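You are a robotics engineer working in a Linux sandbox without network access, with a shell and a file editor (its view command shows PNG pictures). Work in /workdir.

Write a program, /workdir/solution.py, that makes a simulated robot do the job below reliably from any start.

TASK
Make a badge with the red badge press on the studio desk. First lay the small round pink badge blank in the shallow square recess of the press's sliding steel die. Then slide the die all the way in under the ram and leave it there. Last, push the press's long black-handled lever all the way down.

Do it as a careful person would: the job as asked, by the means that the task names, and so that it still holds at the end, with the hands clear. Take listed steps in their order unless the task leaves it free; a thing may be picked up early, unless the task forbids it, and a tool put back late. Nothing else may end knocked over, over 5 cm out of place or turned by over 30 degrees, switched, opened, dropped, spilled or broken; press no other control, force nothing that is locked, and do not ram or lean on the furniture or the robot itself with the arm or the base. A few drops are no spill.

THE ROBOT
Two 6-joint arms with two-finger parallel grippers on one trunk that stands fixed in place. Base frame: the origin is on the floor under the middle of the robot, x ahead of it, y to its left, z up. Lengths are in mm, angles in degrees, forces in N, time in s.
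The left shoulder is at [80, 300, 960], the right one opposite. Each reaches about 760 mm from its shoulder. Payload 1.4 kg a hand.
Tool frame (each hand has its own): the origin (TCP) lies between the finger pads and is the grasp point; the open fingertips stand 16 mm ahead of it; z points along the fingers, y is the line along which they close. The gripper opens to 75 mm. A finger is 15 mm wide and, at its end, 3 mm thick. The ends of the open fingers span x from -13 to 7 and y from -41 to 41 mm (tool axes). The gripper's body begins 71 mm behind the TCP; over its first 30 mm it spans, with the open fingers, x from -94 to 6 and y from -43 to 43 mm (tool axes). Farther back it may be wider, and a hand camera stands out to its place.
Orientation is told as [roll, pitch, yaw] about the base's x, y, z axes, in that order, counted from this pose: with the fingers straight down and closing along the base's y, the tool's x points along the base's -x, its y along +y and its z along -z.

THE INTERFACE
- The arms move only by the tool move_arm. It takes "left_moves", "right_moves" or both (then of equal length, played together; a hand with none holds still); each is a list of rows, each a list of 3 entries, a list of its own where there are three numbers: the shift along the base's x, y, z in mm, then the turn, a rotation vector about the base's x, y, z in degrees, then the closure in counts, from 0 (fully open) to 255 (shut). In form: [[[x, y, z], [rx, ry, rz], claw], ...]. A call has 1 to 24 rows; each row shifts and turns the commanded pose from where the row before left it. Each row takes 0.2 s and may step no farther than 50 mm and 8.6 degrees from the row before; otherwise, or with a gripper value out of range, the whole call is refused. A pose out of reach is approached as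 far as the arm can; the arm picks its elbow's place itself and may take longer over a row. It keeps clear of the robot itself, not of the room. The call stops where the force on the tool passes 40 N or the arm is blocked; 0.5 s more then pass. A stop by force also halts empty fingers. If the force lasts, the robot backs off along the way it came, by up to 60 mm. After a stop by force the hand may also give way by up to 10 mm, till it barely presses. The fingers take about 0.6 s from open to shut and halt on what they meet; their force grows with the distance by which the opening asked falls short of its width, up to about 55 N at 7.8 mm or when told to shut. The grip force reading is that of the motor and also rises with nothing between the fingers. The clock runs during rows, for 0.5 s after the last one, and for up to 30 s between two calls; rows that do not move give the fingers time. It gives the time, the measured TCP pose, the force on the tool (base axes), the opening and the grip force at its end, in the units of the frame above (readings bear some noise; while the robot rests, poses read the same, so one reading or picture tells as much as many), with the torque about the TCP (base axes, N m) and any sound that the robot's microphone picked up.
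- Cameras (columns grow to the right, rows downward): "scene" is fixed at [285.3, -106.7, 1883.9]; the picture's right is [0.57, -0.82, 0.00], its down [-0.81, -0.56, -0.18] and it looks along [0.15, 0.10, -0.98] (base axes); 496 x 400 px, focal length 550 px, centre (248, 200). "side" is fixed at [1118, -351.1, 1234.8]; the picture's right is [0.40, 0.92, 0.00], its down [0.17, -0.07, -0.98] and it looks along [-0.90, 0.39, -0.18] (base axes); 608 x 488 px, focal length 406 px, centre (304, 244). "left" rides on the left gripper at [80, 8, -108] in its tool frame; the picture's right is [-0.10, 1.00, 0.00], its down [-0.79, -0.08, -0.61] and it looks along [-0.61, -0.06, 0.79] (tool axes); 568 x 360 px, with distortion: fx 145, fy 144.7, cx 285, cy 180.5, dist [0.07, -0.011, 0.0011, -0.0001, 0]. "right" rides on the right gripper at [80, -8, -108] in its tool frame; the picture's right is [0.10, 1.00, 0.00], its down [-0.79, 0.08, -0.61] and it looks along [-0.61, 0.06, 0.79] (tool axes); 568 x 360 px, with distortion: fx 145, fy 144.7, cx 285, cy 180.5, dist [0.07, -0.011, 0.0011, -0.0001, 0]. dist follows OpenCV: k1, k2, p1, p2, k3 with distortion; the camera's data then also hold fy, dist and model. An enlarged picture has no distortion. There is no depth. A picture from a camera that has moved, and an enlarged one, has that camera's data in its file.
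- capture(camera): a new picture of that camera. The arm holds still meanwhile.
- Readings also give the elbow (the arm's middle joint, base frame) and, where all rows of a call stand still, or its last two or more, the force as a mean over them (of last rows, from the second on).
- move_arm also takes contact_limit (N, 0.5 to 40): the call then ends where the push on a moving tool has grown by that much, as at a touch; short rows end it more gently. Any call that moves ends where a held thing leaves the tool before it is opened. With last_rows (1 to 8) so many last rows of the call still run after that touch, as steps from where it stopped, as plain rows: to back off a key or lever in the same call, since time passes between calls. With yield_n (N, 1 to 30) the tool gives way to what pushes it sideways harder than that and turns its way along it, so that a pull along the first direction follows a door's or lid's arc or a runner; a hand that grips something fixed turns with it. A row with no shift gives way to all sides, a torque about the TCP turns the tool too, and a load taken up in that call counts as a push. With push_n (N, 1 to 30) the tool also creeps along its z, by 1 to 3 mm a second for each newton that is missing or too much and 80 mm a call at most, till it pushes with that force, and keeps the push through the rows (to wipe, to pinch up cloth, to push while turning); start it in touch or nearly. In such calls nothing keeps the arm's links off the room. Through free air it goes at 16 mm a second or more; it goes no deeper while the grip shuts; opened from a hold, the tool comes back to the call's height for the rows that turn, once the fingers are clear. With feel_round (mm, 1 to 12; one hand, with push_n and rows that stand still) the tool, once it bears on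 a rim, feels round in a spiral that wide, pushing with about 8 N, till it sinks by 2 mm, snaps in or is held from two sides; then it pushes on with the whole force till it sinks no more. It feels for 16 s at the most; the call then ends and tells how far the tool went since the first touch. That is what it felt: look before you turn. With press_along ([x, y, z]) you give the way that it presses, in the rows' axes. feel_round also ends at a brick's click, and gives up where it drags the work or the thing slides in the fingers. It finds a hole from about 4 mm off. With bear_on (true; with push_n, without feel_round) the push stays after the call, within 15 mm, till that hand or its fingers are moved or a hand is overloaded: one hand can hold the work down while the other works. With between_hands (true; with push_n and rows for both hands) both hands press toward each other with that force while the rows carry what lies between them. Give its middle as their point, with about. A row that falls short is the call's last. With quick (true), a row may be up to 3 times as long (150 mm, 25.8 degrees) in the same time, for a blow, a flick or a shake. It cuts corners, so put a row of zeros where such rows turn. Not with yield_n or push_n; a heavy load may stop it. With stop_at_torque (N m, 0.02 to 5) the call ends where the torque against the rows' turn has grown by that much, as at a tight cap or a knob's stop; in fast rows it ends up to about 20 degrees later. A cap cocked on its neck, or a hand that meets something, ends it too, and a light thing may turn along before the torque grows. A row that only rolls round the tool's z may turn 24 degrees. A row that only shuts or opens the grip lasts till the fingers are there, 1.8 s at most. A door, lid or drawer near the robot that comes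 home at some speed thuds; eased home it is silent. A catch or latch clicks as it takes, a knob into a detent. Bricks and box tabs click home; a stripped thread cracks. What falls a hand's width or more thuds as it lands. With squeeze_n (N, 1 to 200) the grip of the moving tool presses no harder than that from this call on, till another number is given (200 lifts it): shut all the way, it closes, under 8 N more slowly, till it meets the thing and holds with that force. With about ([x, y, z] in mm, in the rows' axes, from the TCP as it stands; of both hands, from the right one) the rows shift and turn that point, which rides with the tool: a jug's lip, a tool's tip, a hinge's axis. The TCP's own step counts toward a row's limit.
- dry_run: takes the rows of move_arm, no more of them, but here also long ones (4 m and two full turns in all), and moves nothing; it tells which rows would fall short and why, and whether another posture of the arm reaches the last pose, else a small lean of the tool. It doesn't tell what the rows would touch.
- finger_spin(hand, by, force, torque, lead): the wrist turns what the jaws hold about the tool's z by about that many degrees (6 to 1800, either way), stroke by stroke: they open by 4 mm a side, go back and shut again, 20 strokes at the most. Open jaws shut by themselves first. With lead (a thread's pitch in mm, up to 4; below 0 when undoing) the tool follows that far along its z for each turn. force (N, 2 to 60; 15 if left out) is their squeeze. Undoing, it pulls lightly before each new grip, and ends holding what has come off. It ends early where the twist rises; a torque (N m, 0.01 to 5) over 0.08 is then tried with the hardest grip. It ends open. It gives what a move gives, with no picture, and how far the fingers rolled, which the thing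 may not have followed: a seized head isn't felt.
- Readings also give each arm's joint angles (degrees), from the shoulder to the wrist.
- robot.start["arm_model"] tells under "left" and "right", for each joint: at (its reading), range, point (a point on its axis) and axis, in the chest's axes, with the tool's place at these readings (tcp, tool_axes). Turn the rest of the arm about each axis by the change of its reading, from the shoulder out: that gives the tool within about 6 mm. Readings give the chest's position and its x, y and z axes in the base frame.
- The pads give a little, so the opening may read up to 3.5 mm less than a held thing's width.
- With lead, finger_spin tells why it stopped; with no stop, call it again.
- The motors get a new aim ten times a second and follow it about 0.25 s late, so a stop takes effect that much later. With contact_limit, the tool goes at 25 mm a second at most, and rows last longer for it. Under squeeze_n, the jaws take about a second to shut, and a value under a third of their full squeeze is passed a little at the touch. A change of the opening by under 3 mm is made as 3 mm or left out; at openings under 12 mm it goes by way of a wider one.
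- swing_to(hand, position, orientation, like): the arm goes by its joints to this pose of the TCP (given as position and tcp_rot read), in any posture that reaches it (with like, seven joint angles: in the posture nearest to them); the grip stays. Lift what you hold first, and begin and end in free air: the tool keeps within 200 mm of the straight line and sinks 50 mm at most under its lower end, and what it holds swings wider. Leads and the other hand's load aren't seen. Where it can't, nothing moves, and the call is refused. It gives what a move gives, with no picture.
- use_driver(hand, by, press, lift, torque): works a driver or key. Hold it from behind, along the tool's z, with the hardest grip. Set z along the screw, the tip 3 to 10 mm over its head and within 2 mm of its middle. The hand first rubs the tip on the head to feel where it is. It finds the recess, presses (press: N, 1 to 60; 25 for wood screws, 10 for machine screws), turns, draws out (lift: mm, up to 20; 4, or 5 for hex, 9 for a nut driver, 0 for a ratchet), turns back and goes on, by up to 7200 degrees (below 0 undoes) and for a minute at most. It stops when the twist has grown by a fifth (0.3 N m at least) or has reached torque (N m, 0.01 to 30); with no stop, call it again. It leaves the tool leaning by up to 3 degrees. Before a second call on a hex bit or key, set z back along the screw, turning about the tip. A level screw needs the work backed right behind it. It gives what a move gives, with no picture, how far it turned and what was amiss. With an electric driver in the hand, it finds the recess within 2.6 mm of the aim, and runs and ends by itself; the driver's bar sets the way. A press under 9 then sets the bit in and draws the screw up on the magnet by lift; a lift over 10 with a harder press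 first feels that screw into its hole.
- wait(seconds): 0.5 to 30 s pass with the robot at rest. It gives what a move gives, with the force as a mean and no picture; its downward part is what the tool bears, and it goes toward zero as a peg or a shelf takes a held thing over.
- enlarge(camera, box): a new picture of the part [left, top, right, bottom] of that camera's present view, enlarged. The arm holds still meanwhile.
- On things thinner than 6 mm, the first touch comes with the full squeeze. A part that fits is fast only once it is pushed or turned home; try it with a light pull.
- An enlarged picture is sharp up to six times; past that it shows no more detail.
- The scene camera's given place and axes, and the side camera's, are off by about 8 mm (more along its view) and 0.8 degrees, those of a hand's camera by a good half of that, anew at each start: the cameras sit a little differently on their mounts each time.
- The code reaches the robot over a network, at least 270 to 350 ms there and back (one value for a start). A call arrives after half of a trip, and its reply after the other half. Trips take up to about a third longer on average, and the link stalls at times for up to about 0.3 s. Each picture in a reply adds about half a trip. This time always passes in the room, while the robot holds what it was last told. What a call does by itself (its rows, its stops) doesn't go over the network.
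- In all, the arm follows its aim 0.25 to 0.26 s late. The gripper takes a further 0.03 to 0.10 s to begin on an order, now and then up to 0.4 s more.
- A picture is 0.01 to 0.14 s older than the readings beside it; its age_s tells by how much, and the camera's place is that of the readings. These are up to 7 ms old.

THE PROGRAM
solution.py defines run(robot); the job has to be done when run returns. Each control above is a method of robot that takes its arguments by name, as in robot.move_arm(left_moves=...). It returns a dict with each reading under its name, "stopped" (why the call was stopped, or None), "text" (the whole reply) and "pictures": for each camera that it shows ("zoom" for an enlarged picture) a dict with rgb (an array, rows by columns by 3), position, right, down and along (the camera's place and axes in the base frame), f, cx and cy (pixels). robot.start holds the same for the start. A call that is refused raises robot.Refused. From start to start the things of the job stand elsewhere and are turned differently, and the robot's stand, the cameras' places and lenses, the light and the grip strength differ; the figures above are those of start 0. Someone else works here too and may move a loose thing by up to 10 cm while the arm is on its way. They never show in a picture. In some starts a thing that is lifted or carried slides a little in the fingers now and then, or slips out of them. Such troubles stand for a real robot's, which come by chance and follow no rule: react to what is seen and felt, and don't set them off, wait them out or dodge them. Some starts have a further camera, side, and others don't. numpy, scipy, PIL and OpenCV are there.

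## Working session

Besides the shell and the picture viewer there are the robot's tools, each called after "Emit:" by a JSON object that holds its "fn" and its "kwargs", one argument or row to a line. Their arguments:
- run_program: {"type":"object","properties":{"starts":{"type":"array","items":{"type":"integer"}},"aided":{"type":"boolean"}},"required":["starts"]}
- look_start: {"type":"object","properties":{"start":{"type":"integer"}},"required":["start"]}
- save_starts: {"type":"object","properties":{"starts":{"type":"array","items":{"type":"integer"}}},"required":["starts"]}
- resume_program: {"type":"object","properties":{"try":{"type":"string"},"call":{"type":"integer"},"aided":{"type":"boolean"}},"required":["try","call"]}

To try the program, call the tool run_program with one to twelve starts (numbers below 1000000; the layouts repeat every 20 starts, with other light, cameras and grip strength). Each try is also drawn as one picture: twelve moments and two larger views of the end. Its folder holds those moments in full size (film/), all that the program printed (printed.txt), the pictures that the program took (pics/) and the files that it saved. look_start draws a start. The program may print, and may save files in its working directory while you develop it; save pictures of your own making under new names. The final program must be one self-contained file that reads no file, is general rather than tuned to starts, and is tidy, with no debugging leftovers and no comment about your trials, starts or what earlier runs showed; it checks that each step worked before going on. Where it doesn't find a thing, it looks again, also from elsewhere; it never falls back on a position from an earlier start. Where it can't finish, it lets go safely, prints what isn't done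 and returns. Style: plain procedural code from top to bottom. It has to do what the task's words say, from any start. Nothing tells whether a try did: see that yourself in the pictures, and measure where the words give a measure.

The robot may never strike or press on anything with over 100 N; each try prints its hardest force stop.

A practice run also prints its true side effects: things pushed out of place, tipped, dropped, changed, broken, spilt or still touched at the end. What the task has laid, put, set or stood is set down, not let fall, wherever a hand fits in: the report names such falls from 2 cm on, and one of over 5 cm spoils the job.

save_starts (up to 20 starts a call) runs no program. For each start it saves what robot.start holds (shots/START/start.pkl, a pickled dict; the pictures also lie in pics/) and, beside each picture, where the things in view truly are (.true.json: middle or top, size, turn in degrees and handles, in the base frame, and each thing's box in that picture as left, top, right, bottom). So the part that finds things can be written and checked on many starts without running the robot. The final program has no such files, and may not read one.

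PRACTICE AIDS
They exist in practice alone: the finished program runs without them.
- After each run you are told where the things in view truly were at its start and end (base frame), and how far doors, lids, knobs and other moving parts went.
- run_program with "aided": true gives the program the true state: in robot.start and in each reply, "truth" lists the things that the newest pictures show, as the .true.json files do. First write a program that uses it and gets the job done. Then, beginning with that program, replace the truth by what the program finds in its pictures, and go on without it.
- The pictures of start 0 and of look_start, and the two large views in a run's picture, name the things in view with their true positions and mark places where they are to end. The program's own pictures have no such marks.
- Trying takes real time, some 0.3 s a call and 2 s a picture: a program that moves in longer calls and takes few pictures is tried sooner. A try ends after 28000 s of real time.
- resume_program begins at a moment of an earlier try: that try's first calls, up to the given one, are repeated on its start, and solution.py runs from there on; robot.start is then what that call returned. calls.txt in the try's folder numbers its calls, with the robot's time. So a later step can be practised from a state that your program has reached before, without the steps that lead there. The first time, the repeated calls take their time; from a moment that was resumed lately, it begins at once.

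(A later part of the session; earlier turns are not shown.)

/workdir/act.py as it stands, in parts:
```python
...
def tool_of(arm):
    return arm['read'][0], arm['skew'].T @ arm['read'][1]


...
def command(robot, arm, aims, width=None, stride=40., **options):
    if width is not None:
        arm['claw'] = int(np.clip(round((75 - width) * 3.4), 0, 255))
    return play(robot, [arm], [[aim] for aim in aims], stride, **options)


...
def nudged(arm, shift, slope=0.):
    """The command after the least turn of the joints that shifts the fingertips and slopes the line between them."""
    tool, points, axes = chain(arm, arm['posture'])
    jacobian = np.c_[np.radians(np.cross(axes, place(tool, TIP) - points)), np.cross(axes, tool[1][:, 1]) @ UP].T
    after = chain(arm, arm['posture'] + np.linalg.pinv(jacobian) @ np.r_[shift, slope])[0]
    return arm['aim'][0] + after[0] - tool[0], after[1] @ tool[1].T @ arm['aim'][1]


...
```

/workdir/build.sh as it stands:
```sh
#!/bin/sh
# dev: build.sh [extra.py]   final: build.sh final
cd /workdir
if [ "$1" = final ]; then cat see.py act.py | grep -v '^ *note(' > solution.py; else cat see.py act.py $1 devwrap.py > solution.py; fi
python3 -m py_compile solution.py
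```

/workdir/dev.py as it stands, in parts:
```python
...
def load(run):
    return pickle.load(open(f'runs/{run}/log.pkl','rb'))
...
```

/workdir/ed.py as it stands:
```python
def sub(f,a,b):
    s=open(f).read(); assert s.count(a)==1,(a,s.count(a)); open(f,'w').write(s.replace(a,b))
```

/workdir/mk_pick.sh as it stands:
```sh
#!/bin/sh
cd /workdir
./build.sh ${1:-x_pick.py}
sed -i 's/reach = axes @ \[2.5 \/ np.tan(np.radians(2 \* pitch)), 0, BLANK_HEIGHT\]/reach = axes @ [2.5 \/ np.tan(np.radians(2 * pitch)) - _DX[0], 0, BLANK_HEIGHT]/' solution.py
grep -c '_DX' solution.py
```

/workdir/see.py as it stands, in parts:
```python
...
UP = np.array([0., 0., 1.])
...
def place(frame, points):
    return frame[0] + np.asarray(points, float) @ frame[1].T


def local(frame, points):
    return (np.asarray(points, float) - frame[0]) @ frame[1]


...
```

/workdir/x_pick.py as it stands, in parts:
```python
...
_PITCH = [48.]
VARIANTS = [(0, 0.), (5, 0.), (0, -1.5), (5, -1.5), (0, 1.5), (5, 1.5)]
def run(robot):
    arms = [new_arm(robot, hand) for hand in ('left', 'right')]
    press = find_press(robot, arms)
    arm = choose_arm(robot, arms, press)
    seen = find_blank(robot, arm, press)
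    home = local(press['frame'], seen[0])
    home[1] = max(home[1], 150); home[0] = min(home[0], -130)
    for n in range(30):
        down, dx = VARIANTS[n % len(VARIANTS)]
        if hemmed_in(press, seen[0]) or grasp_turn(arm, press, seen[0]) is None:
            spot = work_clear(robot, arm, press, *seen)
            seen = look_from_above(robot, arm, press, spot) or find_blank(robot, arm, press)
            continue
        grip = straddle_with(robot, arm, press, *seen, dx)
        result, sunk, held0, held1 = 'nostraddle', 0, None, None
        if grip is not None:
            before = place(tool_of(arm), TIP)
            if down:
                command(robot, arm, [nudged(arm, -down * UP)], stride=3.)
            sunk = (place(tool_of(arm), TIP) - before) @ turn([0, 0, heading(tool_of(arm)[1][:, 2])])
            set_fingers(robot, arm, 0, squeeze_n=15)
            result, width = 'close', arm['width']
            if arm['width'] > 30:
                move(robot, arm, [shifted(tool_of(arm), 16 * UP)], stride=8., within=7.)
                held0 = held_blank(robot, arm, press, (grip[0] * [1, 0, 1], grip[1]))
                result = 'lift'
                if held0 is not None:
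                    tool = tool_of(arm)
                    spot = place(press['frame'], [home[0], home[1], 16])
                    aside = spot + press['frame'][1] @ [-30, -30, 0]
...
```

Emit:
{"fn": "run_program", "kwargs": {
  "starts": [1031,1017,409,408],
  "aided": true
}}

```text
start 1031: the program ran to its end; ended at 739 s after 500 calls; force stops 0; side effects: badger die was not taken as far as it goes; picture: runs/065_start1031/film.png
truly, at the start (base frame, mm): badge blank middle [628.0, 181.0, 747.0], turned 128.0 degrees; badge press die cup top [573.0, -78.0, 782.0], turned -135.0 degrees; badge press die middle [570.0, -75.0, 774.0], slid to 0.0 (shut 0.0, open 115.0); badge press lever middle [628.0, -133.0, 1084.0], turned to -0.0 degrees (shut 0.0, open 55.0); plectrum middle [425.0, -126.0, 746.0], turned -135.0 degrees; badge press ram middle [654.0, -159.0, 845.0], slid to 0.0 (shut 0.0, open 29.0); badge press middle [629.0, -134.0, 840.0], turned -135.0 degrees
truly, at the end (base frame, mm): badge blank middle [629.0, 188.0, 747.0], turned 153.0 degrees; badge press die cup top [573.0, -78.0, 782.0], turned -135.0 degrees; badge press die middle [570.0, -75.0, 774.0], slid to 0.0 (shut 0.0, open 115.0); badge press lever middle [628.0, -133.0, 1084.0], turned to -0.0 degrees (shut 0.0, open 55.0); speaker wedge middle [863.0, 254.0, 781.0], turned -14.0 degrees; keyboard pitch wheel middle [822.0, -56.0, 804.0], turned to -0.0 degrees (shut -40.0, open 40.0); near monitor speaker middle [870.0, 279.0, 960.0], turned -14.0 degrees; keyboard modulation wheel middle [837.0, -71.0, 804.0], turned to -0.0 degrees (shut -40.0, open 40.0); badge press middle [629.0, -134.0, 840.0], turned -135.0 degrees; badge press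 ram middle [654.0, -159.0, 845.0], slid to 0.0 (shut 0.0, open 29.0); music keyboard power button middle [957.0, 59.0, 814.0], slid to -0.0 (shut 0.0, open 2.0); c two key middle [855.0, -93.0, 798.0], slid to -0.0 (shut 0.0, open 9.0); plectrum middle [425.0, -126.0, 746.0], turned -135.0 degrees; c sharp two key middle [886.0, -81.0, 804.0], slid to -0.0 (shut 0.0, open 9.0); keyboard rec button middle [950.0, -19.0, 814.0], slid to -0.0 (shut 0.0, open 2.0); d two key middle [867.0, -116.0, 798.0], slid to -0.0 (shut 0.0, open 9.0)
truly, parts that move: badge press die slides from 0 (shut) to 115 (open) mm: 0 at the start, 0 to 0 on the way, 0 at the end; badge press lever turns from 0 (shut) to 55 (open) degrees: -0 at the start, -0 to -0 on the way, -0 at the end; badge press ram slides from 0 (shut) to 29 (open) mm: 0 at the start, 0 to 0 on the way, 0 at the end; keyboard pitch wheel turns from -40 (shut) to 40 (open) degrees: -0 at the start, -0 to -0 on the way, -0 at the end; keyboard modulation wheel turns from -40 (shut) to 40 (open) degrees: -0 at the start, -0 to -0 on the way, -0 at the end; c two key slides from 0 (shut) to 9 (open) mm: -0 at the start, -0 to -0 on the way, -0 at the end; d two key slides from 0 (shut) to 9 (open) mm: -0 at the start, -0 to -0 on the way, -0 at the end; c sharp two key slides from 0 (shut) to 9 (open) mm: -0 at the start, -0 to -0 on the way, -0 at the end

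start 1017: the program ran to its end; ended at 728 s after 490 calls; force stops 0; side effects: badger die was not taken as far as it goes; picture: runs/065_start1017/film.png
truly, at the start (base frame, mm): badge blank middle [605.0, 119.0, 747.0], turned -177.0 degrees; badge press die cup top [573.0, -78.0, 782.0], turned -135.0 degrees; badge press die middle [570.0, -75.0, 774.0], slid to 0.0 (shut 0.0, open 115.0); badge press lever middle [628.0, -133.0, 1084.0], turned to -0.0 degrees (shut 0.0, open 55.0); plectrum middle [425.0, -126.0, 746.0], turned -135.0 degrees; badge press ram middle [654.0, -159.0, 845.0], slid to 0.0 (shut 0.0, open 29.0); badge press middle [629.0, -134.0, 840.0], turned -135.0 degrees
truly, at the end (base frame, mm): badge blank middle [578.0, 125.0, 747.0], turned -168.0 degrees; badge press die cup top [573.0, -78.0, 782.0], turned -135.0 degrees; badge press die middle [570.0, -75.0, 774.0], slid to 0.0 (shut 0.0, open 115.0); badge press lever middle [628.0, -133.0, 1084.0], turned to -0.0 degrees (shut 0.0, open 55.0); badge press middle [629.0, -134.0, 840.0], turned -135.0 degrees; plectrum middle [425.0, -126.0, 746.0], turned -135.0 degrees; badge press ram middle [654.0, -159.0, 845.0], slid to 0.0 (shut 0.0, open 29.0); speaker wedge middle [863.0, 254.0, 781.0], turned -14.0 degrees; keyboard pitch wheel middle [822.0, -56.0, 804.0], turned to -0.0 degrees (shut -40.0, open 40.0); keyboard modulation wheel middle [837.0, -71.0, 804.0], turned to -0.0 degrees (shut -40.0, open 40.0); c two key middle [855.0, -93.0, 798.0], slid to -0.0 (shut 0.0, open 9.0); c sharp two key middle [886.0, -81.0, 804.0], slid to -0.0 (shut 0.0, open 9.0); near monitor speaker middle [870.0, 279.0, 960.0], turned -14.0 degrees;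 d two key middle [867.0, -116.0, 798.0], slid to -0.0 (shut 0.0, open 9.0); music keyboard power button middle [957.0, 59.0, 814.0], slid to -0.0 (shut 0.0, open 2.0); d sharp two key middle [902.0, -98.0, 804.0], slid to -0.0 (shut 0.0, open 9.0)
truly, parts that move: badge press die slides from 0 (shut) to 115 (open) mm: 0 at the start, 0 to 0 on the way, 0 at the end; badge press lever turns from 0 (shut) to 55 (open) degrees: -0 at the start, -0 to -0 on the way, -0 at the end; badge press ram slides from 0 (shut) to 29 (open) mm: 0 at the start, 0 to 0 on the way, 0 at the end; keyboard pitch wheel turns from -40 (shut) to 40 (open) degrees: -0 at the start, -0 to -0 on the way, -0 at the end; keyboard modulation wheel turns from -40 (shut) to 40 (open) degrees: -0 at the start, -0 to -0 on the way, -0 at the end; c two key slides from 0 (shut) to 9 (open) mm: -0 at the start, -0 to -0 on the way, -0 at the end; d two key slides from 0 (shut) to 9 (open) mm: -0 at the start, -0 to -0 on the way, -0 at the end; c sharp two key slides from 0 (shut) to 9 (open) mm: -0 at the start, -0 to -0 on the way, -0 at the end

start 409: the program ran to its end; ended at 740 s after 496 calls; force stops 0; side effects: badger die was not taken as far as it goes; picture: runs/065_start409/film.png
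truly, at the start (base frame, mm): badge blank middle [508.0, 69.0, 747.0], turned -28.0 degrees; badge press die cup top [502.0, -148.0, 782.0], turned -135.0 degrees; badge press die middle [499.0, -145.0, 774.0], slid to 0.0 (shut 0.0, open 115.0); badge press lever middle [558.0, -204.0, 1084.0], turned to -0.0 degrees (shut 0.0, open 55.0); plectrum middle [354.0, -197.0, 746.0], turned -135.0 degrees; badge press ram middle [583.0, -230.0, 845.0], slid to 0.0 (shut 0.0, open 29.0); badge press middle [559.0, -205.0, 840.0], turned -135.0 degrees; keyboard pitch wheel middle [752.0, -127.0, 804.0], turned to -0.0 degrees (shut -40.0, open 40.0); keyboard modulation wheel middle [767.0, -141.0, 804.0], turned to -0.0 degrees (shut -40.0, open 40.0); near monitor speaker middle [799.0, 209.0, 960.0], turned -14.0 degrees; c two key middle [784.0, -164.0, 798.0], slid to -0.0 (shut 0.0, open 9.0); d two key middle [796.0, -187.0, 798.0], slid to -0.0 (shut 0.0, open 9.0); speaker wedge middle [793.0, 183.0, 781.0], turned -14.0 degrees; e two key middle [819.0, -199.0, 798.0], slid to -0.0 (shut 0.0, open 9.0)
truly, at the end (base frame, mm): badge blank middle [511.0, 73.0, 747.0], turned -11.0 degrees; badge press die cup top [502.0, -148.0, 782.0], turned -135.0 degrees; badge press die middle [499.0, -145.0, 774.0], slid to 0.0 (shut 0.0, open 115.0); badge press lever middle [558.0, -204.0, 1084.0], turned to -0.0 degrees (shut 0.0, open 55.0); speaker wedge middle [793.0, 183.0, 781.0], turned -14.0 degrees; badge press middle [559.0, -205.0, 840.0], turned -135.0 degrees; plectrum middle [354.0, -197.0, 746.0], turned -135.0 degrees; keyboard pitch wheel middle [752.0, -127.0, 804.0], turned to -0.0 degrees (shut -40.0, open 40.0); badge press ram middle [583.0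, -230.0, 845.0], slid to 0.0 (shut 0.0, open 29.0); keyboard modulation wheel middle [767.0, -141.0, 804.0], turned to -0.0 degrees (shut -40.0, open 40.0); near monitor speaker middle [799.0, 209.0, 960.0], turned -14.0 degrees; c two key middle [784.0, -164.0, 798.0], slid to -0.0 (shut 0.0, open 9.0); c sharp two key middle [815.0, -152.0, 804.0], slid to -0.0 (shut 0.0, open 9.0); music keyboard power button middle [886.0, -12.0, 814.0], slid to -0.0 (shut 0.0, open 2.0); d two key middle [796.0, -187.0, 798.0], slid to -0.0 (shut 0.0, open 9.0); d sharp two key middle [832.0, -168.0, 804.0], slid to -0.0 (shut 0.0, open 9.0)
truly, parts that move: badge press die slides from 0 (shut) to 115 (open) mm: 0 at the start, 0 to 0 on the way, 0 at the end; badge press lever turns from 0 (shut) to 55 (open) degrees: -0 at the start, -0 to -0 on the way, -0 at the end; badge press ram slides from 0 (shut) to 29 (open) mm: 0 at the start, 0 to 0 on the way, 0 at the end; keyboard pitch wheel turns from -40 (shut) to 40 (open) degrees: -0 at the start, -0 to -0 on the way, -0 at the end; keyboard modulation wheel turns from -40 (shut) to 40 (open) degrees: -0 at the start, -0 to -0 on the way, -0 at the end; c two key slides from 0 (shut) to 9 (open) mm: -0 at the start, -0 to -0 on the way, -0 at the end; d two key slides from 0 (shut) to 9 (open) mm: -0 at the start, -0 to -0 on the way, -0 at the end; e two key slides from 0 (shut) to 9 (open) mm: -0 at the start, -0 to -0 on the way, -0 at the end

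start 408: the program ran to its end; ended at 693 s after 478 calls; force stops 0; side effects: badger die was not taken as far as it goes; picture: runs/065_start408/film.png
truly, at the start (base frame, mm): badge blank middle [468.0, -18.0, 747.0], turned -36.0 degrees; badge press die cup top [502.0, -148.0, 782.0], turned -135.0 degrees; badge press die middle [499.0, -145.0, 774.0], slid to 0.0 (shut 0.0, open 115.0); badge press lever middle [558.0, -204.0, 1084.0], turned to -0.0 degrees (shut 0.0, open 55.0); plectrum middle [354.0, -197.0, 746.0], turned -135.0 degrees; badge press ram middle [583.0, -230.0, 845.0], slid to 0.0 (shut 0.0, open 29.0); badge press middle [559.0, -205.0, 840.0], turned -135.0 degrees; keyboard pitch wheel middle [752.0, -127.0, 804.0], turned to -0.0 degrees (shut -40.0, open 40.0); keyboard modulation wheel middle [767.0, -141.0, 804.0], turned to -0.0 degrees (shut -40.0, open 40.0); c two key middle [784.0, -164.0, 798.0], slid to -0.0 (shut 0.0, open 9.0); near monitor speaker middle [799.0, 209.0, 960.0], turned -14.0 degrees; d two key middle [796.0, -187.0, 798.0], slid to -0.0 (shut 0.0, open 9.0); speaker wedge middle [793.0, 183.0, 781.0], turned -14.0 degrees; e two key middle [819.0, -199.0, 798.0], slid to -0.0 (shut 0.0, open 9.0); c sharp two key middle [815.0, -152.0, 804.0], slid to -0.0 (shut 0.0, open 9.0)
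truly, at the end (base frame, mm): badge blank middle [523.0, 42.0, 747.0], turned -14.0 degrees; badge press die cup top [502.0, -148.0, 782.0], turned -135.0 degrees; badge press die middle [499.0, -145.0, 774.0], slid to 0.0 (shut 0.0, open 115.0); badge press lever middle [558.0, -204.0, 1084.0], turned to -0.0 degrees (shut 0.0, open 55.0); badge press middle [559.0, -205.0, 840.0], turned -135.0 degrees; badge press ram middle [583.0, -230.0, 845.0], slid to 0.0 (shut 0.0, open 29.0); keyboard pitch wheel middle [752.0, -127.0, 804.0], turned to -0.0 degrees (shut -40.0, open 40.0); speaker wedge middle [793.0, 183.0, 781.0], turned -14.0 degrees; plectrum middle [354.0, -197.0, 746.0], turned -135.0 degrees; keyboard modulation wheel middle [767.0, -141.0, 804.0], turned to -0.0 degrees (shut -40.0, open 40.0); c two key middle [784.0, -164.0, 798.0], slid to -0.0 (shut 0.0, open 9.0); c sharp two key middle [815.0, -152.0, 804.0], slid to -0.0 (shut 0.0, open 9.0); d two key middle [796.0, -187.0, 798.0], slid to -0.0 (shut 0.0, open 9.0); near monitor speaker middle [799.0, 209.0, 960.0], turned -14.0 degrees; music keyboard power button middle [886.0, -12.0, 814.0], slid to -0.0 (shut 0.0, open 2.0); d sharp two key middle [832.0, -168.0, 804.0], slid to -0.0 (shut 0.0, open 9.0)
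truly, parts that move: badge press die slides from 0 (shut) to 115 (open) mm: 0 at the start, 0 to 0 on the way, 0 at the end; badge press lever turns from 0 (shut) to 55 (open) degrees: -0 at the start, -0 to -0 on the way, -0 at the end; badge press ram slides from 0 (shut) to 29 (open) mm: 0 at the start, 0 to 0 on the way, 0 at the end; keyboard pitch wheel turns from -40 (shut) to 40 (open) degrees: -0 at the start, -0 to -0 on the way, -0 at the end; keyboard modulation wheel turns from -40 (shut) to 40 (open) degrees: -0 at the start, -0 to -0 on the way, -0 at the end; c two key slides from 0 (shut) to 9 (open) mm: -0 at the start, -0 to -0 on the way, -0 at the end; d two key slides from 0 (shut) to 9 (open) mm: -0 at the start, -0 to -0 on the way, -0 at the end; e two key slides from 0 (shut) to 9 (open) mm: -0 at the start, -0 to -0 on the way, -0 at the end
```

```bash
cd /workdir && cat > t61.py <<'E'
import glob,sys,re,collections
import numpy as np
run=sys.argv[1]
tab=collections.defaultdict(collections.Counter); sunk=collections.defaultdict(list); wid=collections.defaultdict(list)
for f in sorted(glob.glob(f'runs/{run}_*/out.txt')):
    ge=None;n=0
    for l in open(f):
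        if 'grasp error' in l: ge=l.split('grasp error')[1].split('trail')[0]
        if 'Traceback' in l: print(f,l)
        if 'RESULT' in l:
            n+=1
            p=l.split('RESULT')[1].split()
            key=(p[0],p[1]); tab[key][p[2]]+=1
            m=re.search(r'sunk \[(.*?)\]',l)
            if m: sunk[key].append([float(x) for x in m.group(1).split()])
            if p[2]=='ok': wid[key].append(float(l.split('width')[1].split()[0]))
            if p[2]!='ok': print(f.split('/')[1],n,l.strip()[:150],ge)
for k in sorted(tab): print(k,dict(tab[k]),'sunk',np.round(np.mean(sunk[k],0),2),np.round(np.std(sunk[k],0),2),'width',np.round(np.mean(wid[k]),2),np.min(wid[k]))
E
python3 t61.py 065
```

```text
065_start1017 1 #36 RESULT 0 0.00 close pitch 48.85 sunk [0.00 0.00 0.00] width 17.50 h0 None h1 None  [-0.67 1.01 -0.66] slope 0.05 
065_start1017 2 #49 RESULT 5 0.00 lift pitch 47.13 sunk [-0.71 0.31 -2.77] width 36.80 h0 None h1 None  [1.25 -0.64 0.84] slope -0.08 
065_start1017 3 #60 RESULT 0 -1.50 close pitch 48.33 sunk [0.00 0.00 0.00] width 22.00 h0 None h1 None  [1.60 2.13 -0.25] slope 0.01 
065_start1017 4 #73 RESULT 5 -1.50 lift pitch 47.63 sunk [0.06 0.59 -2.69] width 37.00 h0 None h1 None  [-1.25 -2.38 0.83] slope 0.08 
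065_start1017 5 #84 RESULT 0 1.50 close pitch 48.04 sunk [0.00 0.00 0.00] width 0.00 h0 None h1 None  [0.08 -2.44 0.43] slope 0.02 
065_start1017 6 #97 RESULT 5 1.50 lift pitch 47.26 sunk [-0.87 0.14 -2.21] width 37.20 h0 None h1 None  [0.29 1.45 0.11] slope 0.08 
065_start1017 10 #162 RESULT 5 -1.50 lift pitch 47.32 sunk [0.25 1.04 -2.20] width 38.00 h0 None h1 None  [0.46 1.49 0.47] slope 0.00 
065_start1017 11 #175 RESULT 0 1.50 close pitch 48.46 sunk [0.00 0.00 0.00] width 0.00 h0 None h1 None  [1.19 -1.13 0.86] slope 0.10 
065_start1017 12 #189 RESULT 5 1.50 carry pitch 48.54 sunk [-0.72 0.42 -1.84] width 37.20 h0 [2.55 1.25 -12.17] h1 None  [0.31 -0.02 -0.21] slope 0.05 
065_start1017 22 #353 RESULT 5 -1.50 lift pitch 46.94 sunk [0.60 0.34 -2.75] width 37.00 h0 None h1 None  [-0.37 2.36 0.69] slope 0.16 
065_start1017 24 #383 RESULT 5 1.50 lift pitch 47.40 sunk [1.02 0.74 -2.26] width 36.80 h0 None h1 None  [0.76 0.66 0.93] slope -0.09 
065_start1017 27 #434 RESULT 0 -1.50 carry pitch 48.68 sunk [0.00 0.00 0.00] width 36.80 h0 [-3.60 -0.13 -1.03] h1 None  [-1.35 0.30 0.10] slope -0.03 
065_start1017 29 #467 RESULT 0 1.50 lift pitch 46.82 sunk [0.00 0.00 0.00] width 36.50 h0 None h1 None  [1.37 -0.34 0.45] slope 0.04 
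065_start1031 6 #102 RESULT 5 1.50 close pitch 48.47 sunk [-0.15 -0.46 -1.17] width 19.90 h0 None h1 None  [0.52 0.97 -0.09] slope 0.09 
065_start1031 8 #130 RESULT 5 0.00 lift pitch 46.96 sunk [0.19 -0.44 -1.62] width 37.10 h0 None h1 None  [-1.15 2.34 0.29] slope -0.08 
065_start1031 10 #161 RESULT 5 -1.50 lift pitch 47.32 sunk [-0.64 -0.27 -1.61] width 37.10 h0 None h1 None  [1.58 -1.47 0.18] slope -0.04 
065_start1031 13 #214 RESULT 0 0.00 lift pitch 47.45 sunk [0.00 0.00 0.00] width 37.40 h0 None h1 None  [-1.39 -0.23 0.33] slope 0.01 
065_start1031 21 #345 RESULT 0 -1.50 carry pitch 49.10 sunk [0.00 0.00 0.00] width 36.80 h0 [-3.15 -0.14 -1.90] h1 None  [0.56 1.07 0.47] slope -0.14 
065_start1031 25 #411 RESULT 0 0.00 lift pitch 47.61 sunk [0.00 0.00 0.00] width 36.80 h0 None h1 None  [-1.20 0.63 0.71] slope -0.30 
065_start408 6 #105 RESULT 5 1.50 close pitch 48.72 sunk [-0.68 0.30 -1.39] width 9.40 h0 None h1 None  [-0.09 1.62 -0.45] slope 0.30 
065_start408 7 #114 RESULT 0 0.00 close pitch 48.46 sunk [0.00 0.00 0.00] width 26.20 h0 None h1 None  [-0.94 0.54 0.39] slope -0.03 
065_start408 11 #174 RESULT 0 1.50 close pitch 48.11 sunk [0.00 0.00 0.00] width 16.50 h0 None h1 None  [0.22 -0.03 0.17] slope 0.13 
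065_start409 1 #36 RESULT 0 0.00 close pitch 48.56 sunk [0.00 0.00 0.00] width 15.10 h0 None h1 None  [0.00 0.31 0.02] slope 0.18 
065_start409 8 #147 RESULT 5 0.00 lift pitch 47.51 sunk [-1.00 0.21 -2.47] width 36.80 h0 None h1 None  [0.85 1.40 0.78] slope 0.25 
065_start409 10 #177 RESULT 5 -1.50 lift pitch 47.48 sunk [-0.84 0.24 -2.69] width 36.80 h0 None h1 None  [0.85 0.26 0.53] slope 0.06 
065_start409 20 #333 RESULT 5 0.00 lift pitch 48.02 sunk [-0.99 0.18 -2.75] width 36.80 h0 None h1 None  [0.39 0.67 0.93] slope 0.13 
065_start409 28 #461 RESULT 5 -1.50 lift pitch 47.81 sunk [0.87 0.02 -2.29] width 36.80 h0 None h1 None  [0.14 0.45 0.41] slope -0.01 
065_start409 30 #491 RESULT 5 1.50 lift pitch 47.36 sunk [-1.05 0.09 -2.21] width 36.80 h0 None h1 None  [0.11 1.74 0.51] slope -0.00 
('0', '-1.50') {'close': 1, 'ok': 17, 'carry': 2} sunk [0. 0. 0.] [0. 0. 0.] width 37.08 36.8
('0', '0.00') {'close': 3, 'ok': 15, 'lift': 2} sunk [0. 0. 0.] [0. 0. 0.] width 37.01 36.8
('0', '1.50') {'close': 3, 'ok': 16, 'lift': 1} sunk [0. 0. 0.] [0. 0. 0.] width 36.86 36.7
('5', '-1.50') {'lift': 6, 'ok': 14} sunk [-0.33  0.09 -1.89] [0.6  0.5  0.72] width 36.96 36.5
('5', '0.00') {'lift': 4, 'ok': 16} sunk [-0.15  0.16 -1.78] [1.04 0.41 0.62] width 36.96 36.8
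('5', '1.50') {'lift': 3, 'carry': 1, 'ok': 14, 'close': 2} sunk [-0.36  0.15 -1.63] [0.53 0.41 0.66] width 36.79 36.7
```

```bash
cd /workdir && cat > t62.py <<'E'
import pickle,sys,glob
import numpy as np
from PIL import Image, ImageDraw
items=[a.split(':') for a in sys.argv[2:]]
W,H=426,270; ims=[]; cache={}
for run,n in items:
    if run not in cache: cache[run]=pickle.load(open(f'runs/{run}/log.pkl','rb'))
    L=cache[run]; n=int(n)
    while 'zoom' not in (L[n][2].get('pictures') or {}): n-=1
    im=Image.fromarray(np.uint8(L[n][2]['pictures']['zoom']['rgb'])).resize((W,H)); ImageDraw.Draw(im).text((4,4),f'{run} #{n}',fill=(255,255,0)); ims.append(im)
M=Image.new('RGB',(3*W,(len(ims)+2)//3*H))
for i,im in enumerate(ims): M.paste(im,(i%3*W,i//3*H))
M.save(sys.argv[1])
E
grep -B8 -m2 'RESULT.* lift' runs/065_start409/out.txt | cut -c1-130; grep -B7 -m3 'RESULT.* lift' runs/065_start1031/out.txt | cut -c1-130 | tail -9
python3 t62.py m.png 065_start409:143 065_start409:147 065_start409:177 065_start1031:210 065_start1031:214 065_start1031:411 065_start1017:35 065_start1017:49 065_start1017:189
```

```text
#140 ring [516.69 68.81 749.57] [0.02 0.02] share 1.00
#140 grasp error [3.48 -5.69 14.15] slope -0.05 trail [0.00 0.00 0.00] elbow 112.10
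#142 ring [516.60 68.36 749.66] [0.04 -0.00] share 1.00
#142 grasp error [0.85 1.40 0.78] slope 0.25 trail [-1.25 -0.32 -0.87] elbow 112.10
#144   truth 218.40 [512.0, 71.0, 747.0] 0 0.00 -0.00 [559.0, -205.0, 840.0]
#145   truth 220.00 [508.0, 73.0, 748.0] 1 0.00 -0.00 [559.0, -205.0, 840.0]
#146   truth 221.20 [513.0, 71.0, 762.0] 0 0.00 -0.00 [559.0, -205.0, 840.0]
#147 ring [513.18 72.18 765.47] [2.32 2.01] share 0.46
#147 RESULT 5 0.00 lift pitch 47.51 sunk [-1.00 0.21 -2.47] width 36.80 h0 None h1 None
--
#170 ring [516.67 69.11 749.83] [0.02 0.05] share 1.00
#170 grasp error [4.17 -5.11 16.04] slope -0.08 trail [0.00 0.00 0.00] elbow 112.70
#172 ring [516.35 69.06 749.84] [0.01 -0.06] share 1.00
#172 grasp error [0.85 0.26 0.53] slope 0.06 trail [-0.53 0.24 -0.52] elbow 112.70
#174   truth 262.60 [512.0, 71.0, 747.0] 0 0.00 -0.00 [559.0, -205.0, 840.0]
#175   truth 264.10 [508.0, 73.0, 748.0] 1 0.00 -0.00 [559.0, -205.0, 840.0]
#176   truth 265.40 [512.0, 71.0, 763.0] 1 0.00 -0.00 [559.0, -205.0, 840.0]
#177 ring [511.28 74.31 766.53] [2.18 1.39] share 0.42
#177 RESULT 5 -1.50 lift pitch 47.48 sunk [-0.84 0.24 -2.69] width 36.80 h0 None h1 None
--
#208 grasp error [1.17 -2.80 1.43] slope -0.18 trail [-0.21 2.68 -1.53] elbow 88.10
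#210 ring [634.93 186.59 747.16] [-0.01 -0.09] share 1.00
#210 grasp error [-1.39 -0.23 0.33] slope 0.01 trail [1.04 2.32 -1.94] elbow 88.30
#211   truth 317.10 [629.0, 189.0, 747.0] 0 0.00 -0.00 [629.0, -134.0, 840.0]
#212   truth 318.50 [626.0, 190.0, 748.0] 1 0.00 -0.00 [629.0, -134.0, 840.0]
#213   truth 320.00 [629.0, 189.0, 765.0] 0 0.00 -0.00 [629.0, -134.0, 840.0]
#214 ring [628.91 190.60 765.91] [1.72 -0.34] share 0.41
#214 RESULT 0 0.00 lift pitch 47.45 sunk [0.00 0.00 0.00] width 37.40 h0 None h1 None
```

View /workdir/m.png

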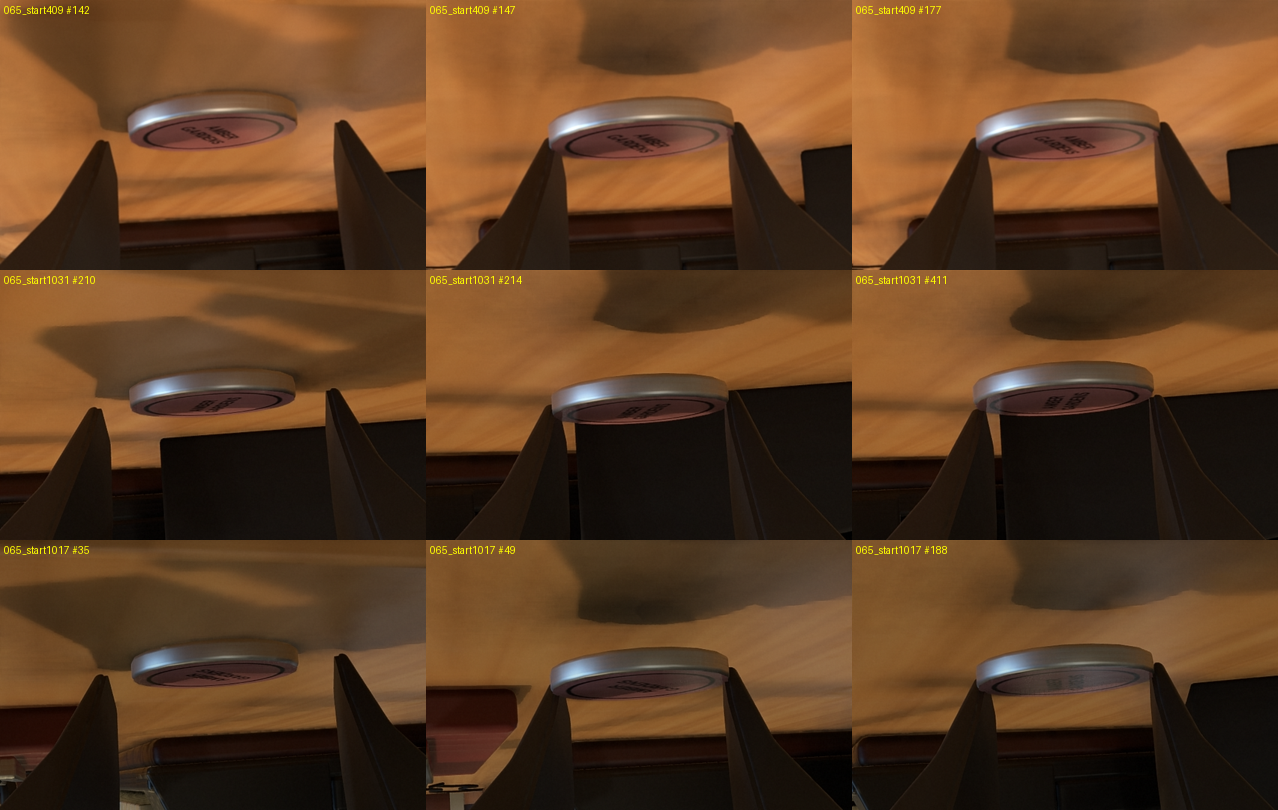

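```bash
cd /workdir && cat > t63.py <<'E'
import pickle,sys,glob
import numpy as np
from scipy.spatial.transform import Rotation as R
for f in sorted(glob.glob(f'runs/{sys.argv[1]}*/log.pkl')):
    L=pickle.load(open(f,'rb')); prev=None; k=0
    print(f)
    for i,(name,kw,r) in enumerate(L):
        if name!='move_arm': continue
        if kw.get('squeeze_n')==15 and prev is not None and k<int(sys.argv[2]):
            k+=1
            rot=R.from_euler('xyz',prev['left_tcp_rot'],degrees=True).as_matrix()@np.diag([-1,1,-1.])
            yaw=np.arctan2(rot[1,2],rot[0,2]); A=R.from_rotvec([0,0,yaw]).as_matrix()
            d=(np.array(r['left_position'])-prev['left_position'])@A
            tb=lambda r:[t['centre'] for t in r['truth'] if t['name']=='badge blank']
            db=(np.array(tb(r)[0])-tb(prev)[0])@A if tb(r) and tb(prev) else None
            print(i,kw['left_moves'],'dpos',np.round(d,1),'dj',np.round(np.array(r['left_joint angles'])-prev['left_joint angles'],1),'blank',None if db is None else np.round(db,0),r['left_gripper_width'],r['left_grasp_force'],round(r['clock']-prev['clock'],1))
        prev=r
E
python3 t63.py 065_start409 12 | cut -c1-220; python3 t63.py 065_start1017 6 | cut -c1-220
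```

```text
runs/065_start409/log.pkl
36 [[[0.0, 0.0, 0.0], [0.0, 0.0, 0.0], 255]] dpos [3.3 0.8 2.2] dj [-0.2  0.   0.  -0.4 -0.1 -0.3  0.3] blank [-12.   2.   0.] 15.1 0.1 3.8
48 [[[0.0, 0.0, 0.0], [0.0, 0.0, 0.0], 255]] dpos [ 1.3 -0.   0.3] dj [ 0.   0.2  0.  -0.4  0.   0.1  0.1] blank [0. 0. 0.] 36.8 12.6 2.3
63 [[[0.0, 0.0, 0.0], [0.0, 0.0, 0.0], 255]] dpos [0.2 0.1 0.1] dj [ 0.   0.   0.  -0.1  0.   0.  -0.1] blank [0. 1. 0.] 36.8 13.8 2.8
79 [[[0.0, 0.0, 0.0], [0.0, 0.0, 0.0], 255]] dpos [ 1.9  0.2 -0.3] dj [-0.1  0.3  0.  -0.4  0.1 -0.3  0. ] blank [0. 1. 0.] 36.8 13.9 2.3
96 [[[0.0, 0.0, 0.0], [0.0, 0.0, 0.0], 255]] dpos [0.1 1.2 0.1] dj [-0.1  0.   0.   0.   0.   0.1  0. ] blank [-0.  1.  0.] 36.8 12.8 2.9
112 [[[0.0, 0.0, 0.0], [0.0, 0.0, 0.0], 255]] dpos [ 1.4 -0.8 -0.1] dj [ 0.1  0.2  0.  -0.3  0.   0.1  0.1] blank [0. 0. 0.] 36.8 11.9 2.3
128 [[[0.0, 0.0, 0.0], [0.0, 0.0, 0.0], 255]] dpos [-0.1  0.6  0. ] dj [ 0.   0.1  0.  -0.1  0.   0.   0.1] blank [0. 2. 0.] 36.8 14.3 3.1
144 [[[0.0, 0.0, 0.0], [0.0, 0.0, 0.0], 255]] dpos [ 0.2 -0.2  0.1] dj [ 0.   0.   0.  -0.1  0.  -0.2  0.1] blank [-0.  1.  0.] 36.8 13.9 2.2
158 [[[0.0, 0.0, 0.0], [0.0, 0.0, 0.0], 255]] dpos [ 0.   0.2 -0.1] dj [0. 0. 0. 0. 0. 0. 0.] blank [0. 2. 0.] 36.8 13.7 2.9
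174 [[[0.0, 0.0, 0.0], [0.0, 0.0, 0.0], 255]] dpos [ 0.3 -0.3  0.3] dj [ 0.   0.1  0.  -0.1 -0.1 -0.2 -0.1] blank [-0.  1.  0.] 36.8 13.8 2.3
188 [[[0.0, 0.0, 0.0], [0.0, 0.0, 0.0], 255]] dpos [0.3 0.6 0.2] dj [-0.1  0.1  0.  -0.1  0.  -0.1  0. ] blank [0. 1. 0.] 36.8 13.4 2.9
204 [[[0.0, 0.0, 0.0], [0.0, 0.0, 0.0], 255]] dpos [2.5 0.  0.1] dj [ 0.   0.3  0.  -0.6  0.   0.1 -0.1] blank [ 1. -0.  0.] 36.8 13.1 2.7
runs/065_start1017/log.pkl
36 [[[0.0, 0.0, 0.0], [0.0, 0.0, 0.0], 255]] dpos [4.3 1.2 3.9] dj [-0.1 -0.1  0.  -0.4 -0.4 -0.1 -0.2] blank [-11.   1.   0.] 17.5 0.0 3.6
46 [[[0.0, 0.0, 0.0], [0.0, 0.0, 0.0], 255]] dpos [2.  1.2 0.1] dj [ 0.   0.2  0.  -0.6  0.4  0.2  0. ] blank [-0.  1.  0.] 36.8 13.1 2.3
60 [[[0.0, 0.0, 0.0], [0.0, 0.0, 0.0], 255]] dpos [ 4.2 -0.6  2.6] dj [ 0.1  0.   0.  -0.7  0.3  0.1  0. ] blank [-8.  3.  0.] 22.0 0.0 3.2
70 [[[0.0, 0.0, 0.0], [0.0, 0.0, 0.0], 255]] dpos [ 1.2  1.5 -0.2] dj [-0.1  0.2  0.  -0.3  0.   0.2  0.1] blank [ 0. -1.  0.] 37.0 13.3 2.5
84 [[[0.0, 0.0, 0.0], [0.0, 0.0, 0.0], 255]] dpos [2.6 1.  1.6] dj [-0.2  0.1  0.  -0.6  0.3 -0.1  0. ] blank [-13.  -3.   0.] 0.0 39.4 4.6
94 [[[0.0, 0.0, 0.0], [0.0, 0.0, 0.0], 255]] dpos [1.4 0.9 0.1] dj [ 0.   0.2  0.  -0.4  0.1  0.2  0. ] blank [1. 3. 0.] 37.2 13.9 2.2
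```

```bash
cd /workdir && python3 - <<'E'
from ed import sub
import shutil
shutil.copy('x_pick.py','x_pick1.py')
f='x_pick.py'
sub(f,"VARIANTS = [(0, 0.), (5, 0.), (0, -1.5), (5, -1.5), (0, 1.5), (5, 1.5)]",
"""VARIANTS = [(5, 0.), (9, 0.), (5, -1.5), (9, -1.5), (5, -3.), (9, -3.)]
_RINGS, _ring_in = [], ring_in
def ring_in(picture, eye, centre, normal, slant):
    seen = _ring_in(picture, eye, centre, normal, slant)
    _RINGS.append((picture, eye, centre, normal, slant, seen))
    return seen""")
sub(f,"    for n in range(30):\n        down, dx = VARIANTS[n % len(VARIANTS)]\n","    for n in range(42):\n        down, dx = VARIANTS[n % len(VARIANTS)]\n        _PITCH[0] = (48., 48., 30., 48., 40., 48., 30.)[n // 6]\n")
sub(f,"            if down:\n                command(robot, arm, [nudged(arm, -down * UP)], stride=3.)\n",
"""            if down:
                centre, normal = place(tool_of(arm), grip[0]), tool_of(arm)[1] @ grip[1]
                command(robot, arm, [nudged(arm, -down * UP)], stride=3.)
                grip = local(tool_of(arm), centre), tool_of(arm)[1].T @ normal
""")
open(f,'a').write("    pickle.dump(_RINGS, open('rings.pkl', 'wb'))\n")
E
./mk_pick.sh
```

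```text
3
```

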